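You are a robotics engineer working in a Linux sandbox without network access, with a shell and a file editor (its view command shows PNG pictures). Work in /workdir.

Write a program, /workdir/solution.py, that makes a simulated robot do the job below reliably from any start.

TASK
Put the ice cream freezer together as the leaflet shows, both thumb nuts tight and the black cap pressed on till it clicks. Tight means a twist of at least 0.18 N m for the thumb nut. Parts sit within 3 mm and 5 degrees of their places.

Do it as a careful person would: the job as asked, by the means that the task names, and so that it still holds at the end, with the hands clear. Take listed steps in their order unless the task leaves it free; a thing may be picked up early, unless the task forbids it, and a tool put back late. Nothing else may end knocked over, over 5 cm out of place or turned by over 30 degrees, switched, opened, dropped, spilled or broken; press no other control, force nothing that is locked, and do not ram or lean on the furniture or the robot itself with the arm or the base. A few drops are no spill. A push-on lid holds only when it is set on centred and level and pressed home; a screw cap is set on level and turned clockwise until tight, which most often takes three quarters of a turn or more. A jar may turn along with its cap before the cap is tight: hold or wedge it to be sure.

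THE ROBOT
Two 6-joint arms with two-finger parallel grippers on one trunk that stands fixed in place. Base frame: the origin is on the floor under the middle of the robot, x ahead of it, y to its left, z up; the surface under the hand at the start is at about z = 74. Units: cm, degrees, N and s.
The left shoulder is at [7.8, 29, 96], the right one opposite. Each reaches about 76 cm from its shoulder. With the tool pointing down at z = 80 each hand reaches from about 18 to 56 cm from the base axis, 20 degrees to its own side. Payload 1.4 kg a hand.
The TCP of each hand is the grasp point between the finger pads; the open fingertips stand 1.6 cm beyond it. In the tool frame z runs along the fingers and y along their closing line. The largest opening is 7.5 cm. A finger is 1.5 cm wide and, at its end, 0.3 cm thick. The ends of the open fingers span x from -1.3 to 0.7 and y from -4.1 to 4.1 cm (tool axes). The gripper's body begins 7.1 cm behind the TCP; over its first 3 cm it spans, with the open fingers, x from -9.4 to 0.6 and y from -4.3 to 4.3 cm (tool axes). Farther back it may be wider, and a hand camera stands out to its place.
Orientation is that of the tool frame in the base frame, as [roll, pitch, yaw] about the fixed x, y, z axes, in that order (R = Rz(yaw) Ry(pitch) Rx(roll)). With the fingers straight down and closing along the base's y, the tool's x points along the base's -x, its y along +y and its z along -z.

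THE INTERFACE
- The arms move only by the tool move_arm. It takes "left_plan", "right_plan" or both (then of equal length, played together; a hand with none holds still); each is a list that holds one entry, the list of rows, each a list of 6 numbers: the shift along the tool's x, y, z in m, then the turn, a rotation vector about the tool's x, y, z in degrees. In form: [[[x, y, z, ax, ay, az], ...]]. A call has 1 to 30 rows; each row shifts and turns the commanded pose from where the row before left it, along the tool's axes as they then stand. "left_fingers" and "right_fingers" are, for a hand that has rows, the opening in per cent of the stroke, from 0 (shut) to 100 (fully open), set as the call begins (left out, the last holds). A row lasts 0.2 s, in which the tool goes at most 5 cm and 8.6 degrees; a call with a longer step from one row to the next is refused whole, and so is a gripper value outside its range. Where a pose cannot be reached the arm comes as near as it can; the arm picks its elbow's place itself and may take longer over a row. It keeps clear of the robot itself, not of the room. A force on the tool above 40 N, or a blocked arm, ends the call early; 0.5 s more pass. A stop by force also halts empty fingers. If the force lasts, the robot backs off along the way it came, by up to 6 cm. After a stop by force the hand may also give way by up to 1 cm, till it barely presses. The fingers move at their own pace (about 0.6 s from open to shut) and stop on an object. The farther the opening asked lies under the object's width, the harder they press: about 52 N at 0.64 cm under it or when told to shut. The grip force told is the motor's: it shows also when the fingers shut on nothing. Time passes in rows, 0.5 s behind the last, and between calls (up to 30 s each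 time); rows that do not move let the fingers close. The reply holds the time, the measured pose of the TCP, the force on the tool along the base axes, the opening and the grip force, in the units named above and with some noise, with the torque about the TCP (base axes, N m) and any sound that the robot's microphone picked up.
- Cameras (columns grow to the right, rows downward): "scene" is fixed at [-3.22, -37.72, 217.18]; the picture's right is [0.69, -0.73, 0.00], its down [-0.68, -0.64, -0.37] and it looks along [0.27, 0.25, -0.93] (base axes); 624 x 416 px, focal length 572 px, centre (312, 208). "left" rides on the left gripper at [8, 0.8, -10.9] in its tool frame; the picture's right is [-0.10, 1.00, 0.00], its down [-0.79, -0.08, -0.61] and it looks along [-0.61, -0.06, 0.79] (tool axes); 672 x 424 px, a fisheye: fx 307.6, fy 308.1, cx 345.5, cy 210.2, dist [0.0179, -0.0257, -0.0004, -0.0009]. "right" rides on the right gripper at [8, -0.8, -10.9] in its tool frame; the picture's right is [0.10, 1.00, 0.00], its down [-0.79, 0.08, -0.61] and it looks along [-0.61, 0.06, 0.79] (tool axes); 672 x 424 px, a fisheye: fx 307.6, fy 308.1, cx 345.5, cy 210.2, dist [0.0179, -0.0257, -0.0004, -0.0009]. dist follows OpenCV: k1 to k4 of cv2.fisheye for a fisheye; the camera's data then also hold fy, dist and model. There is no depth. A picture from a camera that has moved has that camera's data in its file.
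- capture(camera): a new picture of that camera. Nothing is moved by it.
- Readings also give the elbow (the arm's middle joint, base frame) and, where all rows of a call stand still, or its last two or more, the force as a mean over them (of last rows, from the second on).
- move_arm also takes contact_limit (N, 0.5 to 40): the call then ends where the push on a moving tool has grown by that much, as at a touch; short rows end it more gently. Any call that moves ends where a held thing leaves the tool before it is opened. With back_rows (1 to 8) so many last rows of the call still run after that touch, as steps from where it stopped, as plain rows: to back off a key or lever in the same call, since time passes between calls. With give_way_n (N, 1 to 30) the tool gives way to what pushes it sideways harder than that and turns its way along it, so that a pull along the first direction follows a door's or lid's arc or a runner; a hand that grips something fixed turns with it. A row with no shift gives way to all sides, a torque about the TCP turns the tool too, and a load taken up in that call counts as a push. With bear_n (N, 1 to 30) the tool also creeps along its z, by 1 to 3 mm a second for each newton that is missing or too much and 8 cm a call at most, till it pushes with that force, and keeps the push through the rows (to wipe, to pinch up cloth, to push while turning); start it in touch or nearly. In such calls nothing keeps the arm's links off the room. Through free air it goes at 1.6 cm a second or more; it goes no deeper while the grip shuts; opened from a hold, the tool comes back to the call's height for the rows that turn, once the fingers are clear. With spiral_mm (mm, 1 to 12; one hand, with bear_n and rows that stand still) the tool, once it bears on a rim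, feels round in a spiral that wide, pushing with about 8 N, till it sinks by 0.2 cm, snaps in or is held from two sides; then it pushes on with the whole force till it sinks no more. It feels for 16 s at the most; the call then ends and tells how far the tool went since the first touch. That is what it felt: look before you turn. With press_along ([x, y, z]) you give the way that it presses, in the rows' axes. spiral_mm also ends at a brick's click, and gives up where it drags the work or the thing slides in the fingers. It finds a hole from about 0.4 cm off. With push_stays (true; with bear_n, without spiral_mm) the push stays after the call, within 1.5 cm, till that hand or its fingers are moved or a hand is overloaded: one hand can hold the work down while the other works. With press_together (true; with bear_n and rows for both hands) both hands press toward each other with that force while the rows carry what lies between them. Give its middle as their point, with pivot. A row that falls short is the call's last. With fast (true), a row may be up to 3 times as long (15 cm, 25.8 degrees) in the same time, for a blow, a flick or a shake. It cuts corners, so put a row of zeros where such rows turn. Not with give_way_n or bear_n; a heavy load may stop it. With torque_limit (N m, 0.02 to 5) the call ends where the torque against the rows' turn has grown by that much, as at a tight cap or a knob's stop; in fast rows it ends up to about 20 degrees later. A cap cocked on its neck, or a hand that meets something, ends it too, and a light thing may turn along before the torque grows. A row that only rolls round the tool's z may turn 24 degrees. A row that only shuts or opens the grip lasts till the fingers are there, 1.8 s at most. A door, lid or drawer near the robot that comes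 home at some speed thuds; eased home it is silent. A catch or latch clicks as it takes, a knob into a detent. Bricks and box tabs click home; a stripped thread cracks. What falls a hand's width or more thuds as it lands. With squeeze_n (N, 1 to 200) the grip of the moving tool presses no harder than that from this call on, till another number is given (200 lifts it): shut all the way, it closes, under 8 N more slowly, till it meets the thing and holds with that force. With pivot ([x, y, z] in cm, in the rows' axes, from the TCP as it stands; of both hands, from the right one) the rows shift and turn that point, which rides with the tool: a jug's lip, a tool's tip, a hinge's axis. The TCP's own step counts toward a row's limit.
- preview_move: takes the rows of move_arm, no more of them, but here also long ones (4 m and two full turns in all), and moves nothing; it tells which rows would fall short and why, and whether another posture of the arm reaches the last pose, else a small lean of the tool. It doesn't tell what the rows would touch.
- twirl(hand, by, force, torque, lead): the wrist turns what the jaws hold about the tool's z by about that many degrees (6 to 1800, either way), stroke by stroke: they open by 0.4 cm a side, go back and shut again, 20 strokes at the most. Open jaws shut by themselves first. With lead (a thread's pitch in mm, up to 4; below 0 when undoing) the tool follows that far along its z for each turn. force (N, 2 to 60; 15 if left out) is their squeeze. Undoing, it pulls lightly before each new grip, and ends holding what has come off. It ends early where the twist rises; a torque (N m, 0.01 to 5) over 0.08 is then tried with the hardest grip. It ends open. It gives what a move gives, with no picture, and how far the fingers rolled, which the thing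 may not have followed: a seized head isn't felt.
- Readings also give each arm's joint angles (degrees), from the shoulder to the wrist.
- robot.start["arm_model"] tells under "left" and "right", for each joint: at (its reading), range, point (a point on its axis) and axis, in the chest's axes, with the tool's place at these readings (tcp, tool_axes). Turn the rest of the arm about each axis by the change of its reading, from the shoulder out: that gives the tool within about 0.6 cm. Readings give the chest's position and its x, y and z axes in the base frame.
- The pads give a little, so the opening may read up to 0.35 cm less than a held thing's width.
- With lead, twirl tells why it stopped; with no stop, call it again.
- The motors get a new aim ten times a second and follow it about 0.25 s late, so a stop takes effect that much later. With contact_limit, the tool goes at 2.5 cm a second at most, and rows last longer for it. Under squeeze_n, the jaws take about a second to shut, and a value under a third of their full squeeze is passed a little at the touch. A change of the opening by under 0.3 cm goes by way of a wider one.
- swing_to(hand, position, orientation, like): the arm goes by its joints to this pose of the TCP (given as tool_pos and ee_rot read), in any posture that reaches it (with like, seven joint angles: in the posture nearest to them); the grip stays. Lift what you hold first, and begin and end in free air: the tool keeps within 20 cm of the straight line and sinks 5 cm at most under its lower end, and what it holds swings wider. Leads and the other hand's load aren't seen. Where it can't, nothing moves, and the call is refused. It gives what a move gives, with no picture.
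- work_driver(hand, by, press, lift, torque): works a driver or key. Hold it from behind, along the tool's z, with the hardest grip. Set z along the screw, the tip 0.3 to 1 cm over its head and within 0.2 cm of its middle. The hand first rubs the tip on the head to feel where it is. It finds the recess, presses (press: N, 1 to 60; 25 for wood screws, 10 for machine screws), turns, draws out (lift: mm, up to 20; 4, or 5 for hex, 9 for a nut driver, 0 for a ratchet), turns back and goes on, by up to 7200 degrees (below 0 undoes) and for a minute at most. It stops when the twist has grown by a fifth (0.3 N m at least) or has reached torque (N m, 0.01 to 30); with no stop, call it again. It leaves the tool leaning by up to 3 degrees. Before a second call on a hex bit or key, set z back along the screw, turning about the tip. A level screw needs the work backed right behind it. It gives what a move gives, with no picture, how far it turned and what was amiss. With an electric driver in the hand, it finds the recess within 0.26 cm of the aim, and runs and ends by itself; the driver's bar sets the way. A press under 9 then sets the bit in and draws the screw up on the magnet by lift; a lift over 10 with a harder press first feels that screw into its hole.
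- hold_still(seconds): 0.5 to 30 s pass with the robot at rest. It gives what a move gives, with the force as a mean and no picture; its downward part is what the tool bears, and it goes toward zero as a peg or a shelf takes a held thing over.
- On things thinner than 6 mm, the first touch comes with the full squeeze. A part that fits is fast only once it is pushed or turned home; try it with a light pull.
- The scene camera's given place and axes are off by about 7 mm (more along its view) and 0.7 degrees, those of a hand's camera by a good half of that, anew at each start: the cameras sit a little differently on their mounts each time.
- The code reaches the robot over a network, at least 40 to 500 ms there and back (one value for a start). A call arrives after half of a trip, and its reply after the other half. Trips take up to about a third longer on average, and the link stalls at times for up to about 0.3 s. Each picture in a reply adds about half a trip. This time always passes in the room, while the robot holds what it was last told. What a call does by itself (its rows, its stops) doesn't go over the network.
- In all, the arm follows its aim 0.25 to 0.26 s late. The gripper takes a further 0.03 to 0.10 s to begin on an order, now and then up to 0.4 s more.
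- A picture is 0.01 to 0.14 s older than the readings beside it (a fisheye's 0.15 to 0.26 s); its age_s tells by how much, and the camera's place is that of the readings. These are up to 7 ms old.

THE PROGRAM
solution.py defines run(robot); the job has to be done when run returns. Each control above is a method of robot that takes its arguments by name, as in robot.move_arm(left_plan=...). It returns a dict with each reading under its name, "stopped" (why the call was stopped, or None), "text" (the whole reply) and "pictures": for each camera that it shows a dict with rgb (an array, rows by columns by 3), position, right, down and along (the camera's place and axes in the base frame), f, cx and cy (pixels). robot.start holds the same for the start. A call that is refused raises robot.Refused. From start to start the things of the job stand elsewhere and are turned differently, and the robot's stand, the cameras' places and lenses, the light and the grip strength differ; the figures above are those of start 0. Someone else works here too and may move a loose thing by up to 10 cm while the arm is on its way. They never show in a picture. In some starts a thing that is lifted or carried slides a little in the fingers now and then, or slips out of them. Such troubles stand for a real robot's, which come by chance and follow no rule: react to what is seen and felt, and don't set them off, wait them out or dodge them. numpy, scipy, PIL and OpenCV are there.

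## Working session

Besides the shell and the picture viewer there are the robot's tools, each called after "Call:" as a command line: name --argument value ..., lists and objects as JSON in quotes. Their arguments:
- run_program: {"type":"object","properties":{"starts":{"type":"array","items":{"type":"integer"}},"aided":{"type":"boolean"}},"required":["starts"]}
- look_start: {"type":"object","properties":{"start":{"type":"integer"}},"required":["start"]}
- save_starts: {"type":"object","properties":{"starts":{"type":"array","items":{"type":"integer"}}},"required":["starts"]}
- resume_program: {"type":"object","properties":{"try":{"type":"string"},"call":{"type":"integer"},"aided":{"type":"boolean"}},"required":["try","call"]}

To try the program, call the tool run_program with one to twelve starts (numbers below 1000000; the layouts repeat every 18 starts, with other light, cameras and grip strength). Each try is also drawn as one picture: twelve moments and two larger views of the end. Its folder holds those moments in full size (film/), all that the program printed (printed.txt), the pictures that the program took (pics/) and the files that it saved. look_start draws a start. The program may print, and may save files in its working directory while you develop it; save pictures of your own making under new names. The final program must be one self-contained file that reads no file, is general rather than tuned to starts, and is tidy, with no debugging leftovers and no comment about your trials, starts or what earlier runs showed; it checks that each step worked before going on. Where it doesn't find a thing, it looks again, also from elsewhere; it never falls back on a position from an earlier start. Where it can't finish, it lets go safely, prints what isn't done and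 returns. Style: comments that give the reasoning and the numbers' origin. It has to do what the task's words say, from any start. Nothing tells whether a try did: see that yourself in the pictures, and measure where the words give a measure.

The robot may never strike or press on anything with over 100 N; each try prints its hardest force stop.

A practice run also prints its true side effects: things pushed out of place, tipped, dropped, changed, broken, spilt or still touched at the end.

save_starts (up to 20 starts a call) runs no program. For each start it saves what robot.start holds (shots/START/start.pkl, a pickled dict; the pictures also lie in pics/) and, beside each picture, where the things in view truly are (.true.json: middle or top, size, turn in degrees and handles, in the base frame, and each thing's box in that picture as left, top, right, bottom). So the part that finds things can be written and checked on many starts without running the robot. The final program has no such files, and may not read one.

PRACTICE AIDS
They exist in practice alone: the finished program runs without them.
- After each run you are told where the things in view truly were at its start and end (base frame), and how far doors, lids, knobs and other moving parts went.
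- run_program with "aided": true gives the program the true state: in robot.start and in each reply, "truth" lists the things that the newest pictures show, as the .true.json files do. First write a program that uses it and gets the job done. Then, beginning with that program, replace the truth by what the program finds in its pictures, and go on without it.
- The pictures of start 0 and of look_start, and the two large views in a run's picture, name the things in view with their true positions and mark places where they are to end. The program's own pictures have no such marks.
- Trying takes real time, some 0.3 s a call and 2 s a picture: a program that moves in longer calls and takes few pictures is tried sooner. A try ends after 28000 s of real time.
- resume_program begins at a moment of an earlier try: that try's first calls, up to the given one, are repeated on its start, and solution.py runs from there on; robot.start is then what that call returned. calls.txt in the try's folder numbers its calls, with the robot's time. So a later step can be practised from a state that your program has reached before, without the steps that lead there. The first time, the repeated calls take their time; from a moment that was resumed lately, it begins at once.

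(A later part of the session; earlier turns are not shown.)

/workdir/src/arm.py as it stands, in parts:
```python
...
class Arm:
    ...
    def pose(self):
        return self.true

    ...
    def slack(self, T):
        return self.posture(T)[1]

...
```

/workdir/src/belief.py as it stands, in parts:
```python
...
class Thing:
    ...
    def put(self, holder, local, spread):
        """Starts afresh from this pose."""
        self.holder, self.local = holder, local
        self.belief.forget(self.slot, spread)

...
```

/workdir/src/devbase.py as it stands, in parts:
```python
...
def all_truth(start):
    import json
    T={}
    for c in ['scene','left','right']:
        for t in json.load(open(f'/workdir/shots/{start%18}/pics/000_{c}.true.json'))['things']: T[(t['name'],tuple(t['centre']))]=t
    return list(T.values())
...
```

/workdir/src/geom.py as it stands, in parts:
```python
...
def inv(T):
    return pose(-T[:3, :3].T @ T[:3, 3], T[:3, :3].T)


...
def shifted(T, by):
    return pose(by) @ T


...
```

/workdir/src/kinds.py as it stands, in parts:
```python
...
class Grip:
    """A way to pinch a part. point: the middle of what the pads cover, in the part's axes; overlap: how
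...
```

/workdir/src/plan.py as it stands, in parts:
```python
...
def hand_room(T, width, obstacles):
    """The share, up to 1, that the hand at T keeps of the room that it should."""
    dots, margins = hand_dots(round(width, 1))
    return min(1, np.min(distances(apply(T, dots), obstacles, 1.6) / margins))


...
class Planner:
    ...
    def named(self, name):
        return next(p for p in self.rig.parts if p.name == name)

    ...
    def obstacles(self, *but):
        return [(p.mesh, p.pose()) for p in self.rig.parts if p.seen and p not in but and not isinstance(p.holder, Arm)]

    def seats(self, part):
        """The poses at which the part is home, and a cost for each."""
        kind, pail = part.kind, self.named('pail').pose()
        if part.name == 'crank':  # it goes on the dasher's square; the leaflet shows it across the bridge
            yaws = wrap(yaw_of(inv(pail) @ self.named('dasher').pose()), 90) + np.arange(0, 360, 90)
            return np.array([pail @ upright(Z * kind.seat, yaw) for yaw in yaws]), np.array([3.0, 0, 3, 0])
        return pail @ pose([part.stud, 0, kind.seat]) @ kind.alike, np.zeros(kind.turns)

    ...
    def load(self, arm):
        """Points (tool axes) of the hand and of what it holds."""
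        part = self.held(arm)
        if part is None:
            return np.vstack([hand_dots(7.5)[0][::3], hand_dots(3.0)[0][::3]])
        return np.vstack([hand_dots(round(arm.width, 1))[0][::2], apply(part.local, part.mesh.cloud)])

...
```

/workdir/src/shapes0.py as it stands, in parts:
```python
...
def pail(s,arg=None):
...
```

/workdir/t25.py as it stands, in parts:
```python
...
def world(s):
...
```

Call:
run_program --starts '[7,14]' --aided true

```text
start 7: the program ran to its end; ended at 422 s after 211 calls; force stops 0; side effects: none; picture: runs/025_start7/film.png
truly, at the start (base frame, cm): freezer pail middle [44.2, 2.5, 81.9], turned 3.0 degrees; cream canister middle [63.6, 7.0, 79.6], turned 114.0 degrees; dasher middle [48.7, 24.8, 81.9], turned -115.0 degrees; canister lid middle [48.8, 40.5, 75.2], turned 118.0 degrees; bridge middle [62.6, -23.2, 75.7], turned -90.0 degrees; crank middle [38.1, -21.8, 76.5], turned -51.0 degrees; thumb nut middle [54.9, -11.3, 74.7], turned -150.0 degrees; thumb nut middle [53.9, -39.8, 74.7], turned -168.0 degrees; crank cap middle [51.7, -17.2, 74.9], turned 0.0 degrees; bridge rest middle [62.6, -23.2, 74.6], turned -90.0 degrees
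truly, at the end (base frame, cm): freezer pail middle [44.2, 2.5, 81.9], turned 3.0 degrees; cream canister middle [63.6, 7.0, 79.6], turned 114.0 degrees; dasher middle [48.7, 24.8, 81.9], turned -115.0 degrees; canister lid middle [48.8, 40.5, 75.2], turned 118.0 degrees; bridge middle [62.6, -23.2, 75.7], turned -90.0 degrees; crank middle [38.1, -21.8, 76.5], turned -51.0 degrees; thumb nut middle [54.9, -11.3, 74.7], turned -150.0 degrees; thumb nut middle [53.9, -39.8, 74.7], turned -168.0 degrees; crank cap middle [51.7, -17.2, 74.9], turned 0.0 degrees; bridge rest middle [62.6, -23.2, 74.6], turned -90.0 degrees

start 14: the program ran to its end; ended at 35 s after 10 calls; force stops 0; side effects: none; picture: runs/025_start14/film.png
truly, at the start (base frame, cm): freezer pail middle [53.5, 20.3, 81.9], turned -91.0 degrees; cream canister middle [50.9, 43.2, 79.6], turned -2.0 degrees; dasher middle [39.7, 2.2, 81.9], turned 47.0 degrees; canister lid middle [54.3, 57.0, 75.2], turned -35.0 degrees; bridge middle [53.8, -17.2, 75.7], turned -108.0 degrees; crank middle [72.5, -18.1, 76.5], turned -50.0 degrees; thumb nut middle [37.6, 23.6, 74.7], turned 22.0 degrees; thumb nut middle [34.3, -16.4, 74.7], turned -17.0 degrees; crank cap middle [43.6, -20.2, 74.9], turned 80.0 degrees
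truly, at the end (base frame, cm): freezer pail middle [53.5, 20.3, 81.9], turned -91.0 degrees; cream canister middle [50.9, 43.2, 79.6], turned -2.0 degrees; dasher middle [39.7, 2.2, 81.9], turned 47.0 degrees; canister lid middle [54.3, 57.0, 75.2], turned -35.0 degrees; bridge middle [53.8, -17.2, 75.7], turned -108.0 degrees; crank middle [72.5, -18.1, 76.5], turned -50.0 degrees; thumb nut middle [37.6, 23.6, 74.7], turned 22.0 degrees; thumb nut middle [34.3, -16.4, 74.7], turned -17.0 degrees; crank cap middle [43.6, -20.2, 74.9], turned 80.0 degrees; leaflet middle [80.4, 19.7, 87.3], turned -70.0 degrees; bridge rest middle [53.8, -17.2, 74.6], turned -108.0 degrees
Traceback (most recent call last):
  File "solution.py", line 2001, in run
    try: main(rec,start_no())
         ~~~~^^^^^^^^^^^^^^^^
  File "solution.py", line 2027, in main
    A.follow(joint_path(A,A.q,[shifted(T,np.r_[rng.normal(0,3,2),5]) if A.slack(shifted(T,[5,0,5]))>5 else shifted(T,Z*4),shifted(T,Z*1.2)]))
             ~~~~~~~~~~^^^^^^^^^^^^^^^^^^^^^^^^^^^^^^^^^^^^^^^^^^^^^^^^^^^^^^^^^^^^^^^^^^^^^^^^^^^^^^^^^^^^^^^^^^^^^^^^^^^^^^^^^^^^^^^^^^^^^
  File "solution.py", line 1247, in joint_path
    first, last = path[-1], arm.joints_for(T)
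                            ~~~~~~~~~~~~~~^^^
  File "solution.py", line 776, in joints_for
    raise Trouble('a pose lies beyond the %s arm' % self.side)
<run_path>.Trouble: a pose lies beyond the left arm
```

```bash
cd /workdir && cut -c1-230 runs/025_start7/dbg.txt | sed 's/  */ /g;s/\[ /[/g'
```

```text
0 E lean 35 r 43 calls 4 hover [-0.02 -0.01 0.07] dip [0.2 0.03 -0.03] | [0.11 -0.05 1.06] [-0.02 0.05 0.4 ] [-0.02 -0.01 0.07]
0 C lean 35 r 43 calls 4 hover [-0.01 -0. 0.33] dip [0.01 -0. 0.11] | [0.1 0.03 1.02] [-0.18 -0.01 0.21] [-0.01 -0. 0.33]
0 D lean 35 r 43 calls 2 hover [0.02 -0.03 0.4 ] dip [0.06 0.03 0.11] | [0.02 -0.03 0.4 ]
0 A lean 35 r 43 calls 3 hover [0.04 -0.01 0.43] dip [-0.01 0.02 -0.08] | [-0.08 -0.01 0.36] [0.04 -0.01 0.43]
0 B lean 35 r 43 calls 2 hover [-0.04 -0.01 0.26] dip [0.02 -0.03 -0.05] | [-0.04 -0.01 0.26]
1 A lean 45 r 47 calls 2 hover [-0.03 -0.07 0.4 ] dip [-0.06 -0.04 -0.46] | [-0.03 -0.07 0.4 ]
1 C lean 45 r 47 calls 4 hover [0.04 -0.01 0.36] dip [-0.01 -0. -0.03] | [0.01 -0.06 0.8 ] [-0.04 -0.04 0.39] [0.04 -0.01 0.36]
1 D lean 45 r 47 calls 2 hover [0.02 0. 0.36] dip [0.07 0.03 0.15] | [0.02 0. 0.36]
1 E lean 45 r 47 calls 4 hover [-0.04 0. 0.28] dip [0.01 0.05 -0.18] | [0.02 0.02 0.89] [-0.04 -0.03 0.47] [-0.04 0. 0.28]
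1 B lean 45 r 47 calls 2 hover [-0.06 0.03 0.31] dip [-0. 0.01 0.02] | [-0.06 0.03 0.31]
2 A lean 17 r 45 calls 4 hover [0.09 -0. 0.49] dip [-0.06 0. -0.29] | [-0.1 0.09 0.34] [-0.13 -0.03 0.42] [0.09 -0. 0.49]
2 C lean 17 r 45 calls 4 hover [0.03 0.01 0.34] dip [-0.09 -0.03 -0.03] | [-0.09 0.01 0.8 ] [0.05 0.02 0.49] [0.03 0.01 0.34]
2 D lean 17 r 45 calls 2 hover [-0.03 -0.02 0.38] dip [-0.13 -0.01 -0.35] | [-0.03 -0.02 0.38]
2 E lean 17 r 45 calls 4 hover [0.08 -0.03 0.38] dip [-0.03 0. -0.01] | [0.03 -0.02 1.06] [0.03 -0.01 0.49] [0.08 -0.03 0.38]
2 B lean 17 r 45 calls 3 hover [0.02 -0.05 0.58] dip [0. -0.01 -0.07] | [-0.15 -0.09 0.24] [0.02 -0.05 0.58]
3 E lean 23 r 34 calls 4 hover [-0.07 -0.03 0.39] dip [0.11 -0.03 0.05] | [0.07 -0.02 0.95] [0.14 0.02 0.6 ] [-0.07 -0.03 0.39]
3 D lean 23 r 34 calls 4 hover [0.01 -0. 0.34] dip [0.19 -0.02 0.04] | [0.11 -0.03 0.4 ] [-0.19 -0.04 0.33] [0.01 -0. 0.34]
3 A lean 23 r 34 calls 2 hover [0.02 0.07 0.62] dip [-0.07 0.05 -0.28] | [0.02 0.07 0.62]
3 C lean 23 r 34 calls 4 hover [0.05 0.01 0.22] dip [-0.11 -0.01 -0.41] | [0.11 -0.03 0.92] [0. -0.02 0.75] [0.05 0.01 0.22]
3 B lean 23 r 34 calls 2 hover [-0.05 -0.04 0.39] dip [-0.02 0.02 -0.2 ] | [-0.05 -0.04 0.39]
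4 D lean 44 r 48 calls 3 hover [-0. 0.02 0.2 ] dip [0.07 -0.01 0.13] | [0.09 -0.08 0.3 ] [-0. 0.02 0.2 ]
4 C lean 44 r 48 calls 4 hover [0. 0.04 0.4 ] dip [0.04 -0.01 -0.19] | [-0.07 -0.01 0.81] [-0.06 0.01 0.6 ] [0. 0.04 0.4 ]
4 E lean 44 r 48 calls 4 hover [-0.02 0.01 0.24] dip [-0.05 0.04 -0.17] | [0.04 0.1 0.89] [0.03 0.02 0.6 ] [-0.02 0.01 0.24]
4 B lean 44 r 48 calls 5 hover [0.08 0.07 0.42] dip [-0.02 0.05 -0.03] | [0.08 -0.12 0.69] [0.15 -0.04 0.62] [-0.1 -0.09 0.33] [0.08 0.07 0.42]
4 A lean 44 r 48 calls 2 hover [-0.03 0.02 0.77] dip [-0. -0.02 -0.19] | [-0.03 0.02 0.77]
5 B lean 38 r 44 calls 2 hover [-0. 0. 0.38] dip [-0.03 0.08 -0.12] | [-0. 0. 0.38]
5 E lean 38 r 44 calls 4 hover [0.04 0.01 0.23] dip [-0.01 -0. -0.09] | [0.01 0.04 0.89] [-0.07 -0.01 0.56] [0.04 0.01 0.23]
5 A lean 38 r 44 calls 3 hover [0.04 -0.02 0.34] dip [-0.06 0.05 -0.08] | [-0.14 0.05 0.38] [0.04 -0.02 0.34]
5 C lean 38 r 44 calls 4 hover [0.01 0.01 0.34] dip [0.02 0.01 -0.07] | [-0.01 -0.02 0.97] [-0.05 -0.02 0.41] [0.01 0.01 0.34]
5 D lean 38 r 44 calls 2 hover [-0.06 -0.03 0.34] dip [0.13 -0.02 0.16] | [-0.06 -0.03 0.34]
6 D lean 25 r 49 calls 3 hover [-0. 0.01 0.36] dip [0.1 0.01 -0.04] | [-0.04 0.09 0.41] [-0. 0.01 0.36]
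6 E lean 25 r 49 calls 4 hover [-0.02 -0.04 0.33] dip [-0.08 -0.03 -0.11] | [0. 0.01 0.54] [-0.02 -0.01 0.53] [-0.02 -0.04 0.33]
6 C lean 25 r 49 calls 4 hover [0.07 -0.01 0.47] dip [0.04 0.01 -0.04] | [-0.07 0.02 0.8 ] [0.01 -0.01 0.59] [0.07 -0.01 0.47]
6 B lean 25 r 49 calls 2 hover [-0.05 -0.03 0.37] dip [-0.03 -0.01 -0.04] | [-0.05 -0.03 0.37]
6 A lean 25 r 49 calls 2 hover [0.01 -0.01 0.41] dip [-0.03 -0.01 -0.16] | [0.01 -0.01 0.41]
7 D lean 6 r 37 calls 4 hover [0.09 0.07 0.28] dip [0.06 0.04 0.14] | [0.12 -0.08 0.26] [-0.19 -0.05 0.49] [0.09 0.07 0.28]
7 C lean 6 r 37 calls 4 hover [-0.05 0.03 0.46] dip [-0.05 0. -0.08] | [-0.08 0.05 0.61] [0.03 0.04 0.62] [-0.05 0.03 0.46]
7 E lean 6 r 37 calls 4 hover [0.06 0.02 0.34] dip [-0.11 -0.02 -0.2 ] | [-0. 0.01 0.8 ] [-0.03 -0.01 0.53] [0.06 0.02 0.34]
7 A lean 6 r 37 calls 2 hover [-0.04 0.01 0.38] dip [-0.01 -0.01 -0.05] | [-0.04 0.01 0.38]
7 B lean 6 r 37 calls 2 hover [0.03 0. 0.17] dip [-0.11 -0.02 -0.18] | [0.03 0. 0.17]
8 D lean 15 r 41 calls 3 hover [0.03 -0.09 0.41] dip [0.1 -0.05 -0.01] | [-0.14 -0.11 0.52] [0.03 -0.09 0.41]
8 C lean 15 r 41 calls 4 hover [0. -0.04 0.09] dip [-0.05 -0.03 -0.04] | [0.01 -0.04 0.86] [0.07 -0.07 0.69] [0. -0.04 0.09]
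8 E lean 15 r 41 calls 4 hover [-0. -0.01 0.32] dip [0.04 0.01 -0.1 ] | [-0.09 0.04 0.9 ] [-0.08 0.02 0.48] [-0. -0.01 0.32]
8 B lean 15 r 41 calls 3 hover [0.09 0.03 0.4 ] dip [-0.09 0.01 -0.01] | [0.1 0.03 0.41] [0.09 0.03 0.4 ]
8 A lean 15 r 41 calls 2 hover [0.02 -0. 0.52] dip [-0.07 0.01 -0.19] | [0.02 -0. 0.52]
9 A lean 36 r 28 calls 2 hover [-0. 0.04 0.37] dip [-0.04 0.03 -0.23] | [-0. 0.04 0.37]
9 C lean 36 r 28 calls 4 hover [-0.05 0.01 0.34] dip [0.07 0.01 -0.01] | [-0.05 0. 0.81] [0. 0.02 0.45] [-0.05 0.01 0.34]
9 B lean 36 r 28 calls 3 hover [-0.02 0.02 0.42] dip [-0.01 -0.01 -0.07] | [0.09 0.05 0.56] [-0.02 0.02 0.42]
9 E lean 36 r 28 calls 4 hover [0. -0.05 0.37] dip [-0.01 -0.01 -0.05] | [-0.07 0.07 0.72] [0.05 0.04 0.63] [0. -0.05 0.37]
9 D lean 36 r 28 calls 3 hover [-0.06 -0.01 0.42] dip [-0. -0.03 -0.12] | [-0.01 -0.1 0.27] [-0.06 -0.01 0.42]
A mean [-0.04 0.01 -0.2 ] rms [0.05 0.03 0.23] lat [0.01 0.02 0.02 0.03 0.05 0.06 0.07 0.07 0.08 0.09]
B mean [-0.03 0.01 -0.08] rms [0.05 0.03 0.1 ] lat [0.01 0.01 0.02 0.03 0.03 0.03 0.05 0.09 0.09 0.11]
C mean [-0.01 -0. -0.08] rms [0.06 0.01 0.15] lat [0.01 0.01 0.03 0.04 0.05 0.05 0.05 0.07 0.09 0.11]
D mean [0.07 -0. 0.02] rms [0.1 0.03 0.15] lat [0.03 0.07 0.07 0.07 0.08 0.1 0.12 0.13 0.13 0.19]
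E mean [0.01 0. -0.09] rms [0.09 0.03 0.12] lat [0.02 0.02 0.03 0.04 0.05 0.06 0.08 0.11 0.11 0.2 ]
```

```bash
cd /workdir && cat > t33.py <<'E'
from t25 import *
rig,pl=world(1);pail=pl.named('pail')
for p in rig.parts[1:5]: p.put(pail,inv(pail.pose())@pl.seats(p)[0][1],np.zeros(6))
nut=[p for p in rig.parts if p.name=='nut' and p.pose()[0,3]>60][0]
print([t for t in all_truth(1) if t['name']=='leaflet'])
obs=pl.obstacles(nut)
for arm in rig.arms:
    for lean in range(16,92,8):
        best=[]
        for cant in (0,-10,10):
          for yaw in range(-120,121,10):
            g=Grip((0,0,0.97),2.7,1.05,yaw,lean,cant,0,True);T=pose(nut.pose()[:3,3])@g.tool
            s=arm.slack(T)
            if s>1: best.append((round(min(hand_room(shifted(T,Z*u),4.7,obs) for u in (0,1.5,3.5)),2),round(float(s)),round(float(arm.slack(shifted(T,Z*4)))),yaw,cant))
        print(arm.side,lean,sorted(best)[::-1][:4])
E
python3 t33.py | sed 's/np.float64//g'; python3 - <<'E'
import json,glob
for s in range(18):
    L=None
    for f in glob.glob(f'/workdir/shots/{s}/pics/*.true.json'):
        for t in json.load(open(f))['things']:
            if t['name']=='leaflet': L=t
    print(s,L and {k:v for k,v in L.items() if k not in('box','name')})
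E
```

```text
[]
left 16 []
left 24 []
left 32 [((0.04), 3, -1001, 0, 0), ((0.03), 6, 3, -20, 0), ((0.03), 5, 2, -10, 0), ((0.03), 4, 0, -30, 0)]
left 40 [((0.06), 3, -2, -60, 0), ((0.03), 17, 16, 0, 0), ((0.03), 15, 14, -40, 0), ((0.03), 11, 10, -50, 0)]
left 48 [((0.48), 1, -3, -70, 0), ((0.04), 20, 19, -50, 0), ((0.04), 18, 18, 20, 0), ((0.04), 14, 13, -60, 0)]
left 56 [((-0.75), 31, 31, -10, 0), ((-0.75), 31, 31, -20, 0), ((-0.75), 30, 31, -30, 0), ((-0.75), 30, 30, 0, 0)]
left 64 [((-2.05), 35, 36, -20, 0), ((-2.05), 35, 35, -10, 0), ((-2.05), 34, 35, -30, 0), ((-2.05), 34, 34, 0, 0)]
left 72 [((-3.29), 37, 38, -10, 0), ((-3.29), 37, 38, -20, 0), ((-3.29), 36, 37, 0, 0), ((-3.29), 36, 37, -30, 0)]
left 80 [((-4.51), 32, 34, -50, 0), ((-4.51), 31, 33, 20, 0), ((-4.51), 30, 34, 10, 0), ((-4.51), 28, 32, -40, 0)]
left 88 [((-5.64), 26, 28, -60, 0), ((-5.64), 25, 27, 30, 0), ((-5.64), 21, 24, 20, 0), ((-5.64), 19, 22, -50, 0)]
right 16 []
right 24 []
right 32 []
right 40 []
right 48 []
right 56 []
right 64 [((-2.05), 5, 7, 40, 0), ((-2.05), 5, 7, 30, 0), ((-2.25), 6, 8, 40, -10), ((-2.25), 6, 8, 30, 10)]
right 72 [((-3.29), 12, 14, 40, 0), ((-3.29), 12, 14, 30, 0), ((-3.29), 10, 12, 50, 0), ((-3.29), 9, 12, 20, 0)]
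right 80 [((-4.51), 15, 17, 40, 0), ((-4.51), 15, 17, 30, 0), ((-4.51), 12, 15, 50, 0), ((-4.51), 12, 15, 20, 0)]
right 88 [((-5.64), 14, 18, 40, 0), ((-5.64), 14, 18, 30, 0), ((-5.64), 12, 16, 50, 0), ((-5.64), 12, 16, 20, 0)]
0 None
1 None
2 None
3 None
4 None
5 None
6 None
7 None
8 None
9 None
10 None
11 None
12 None
13 None
14 None
15 None
16 None
17 None
```

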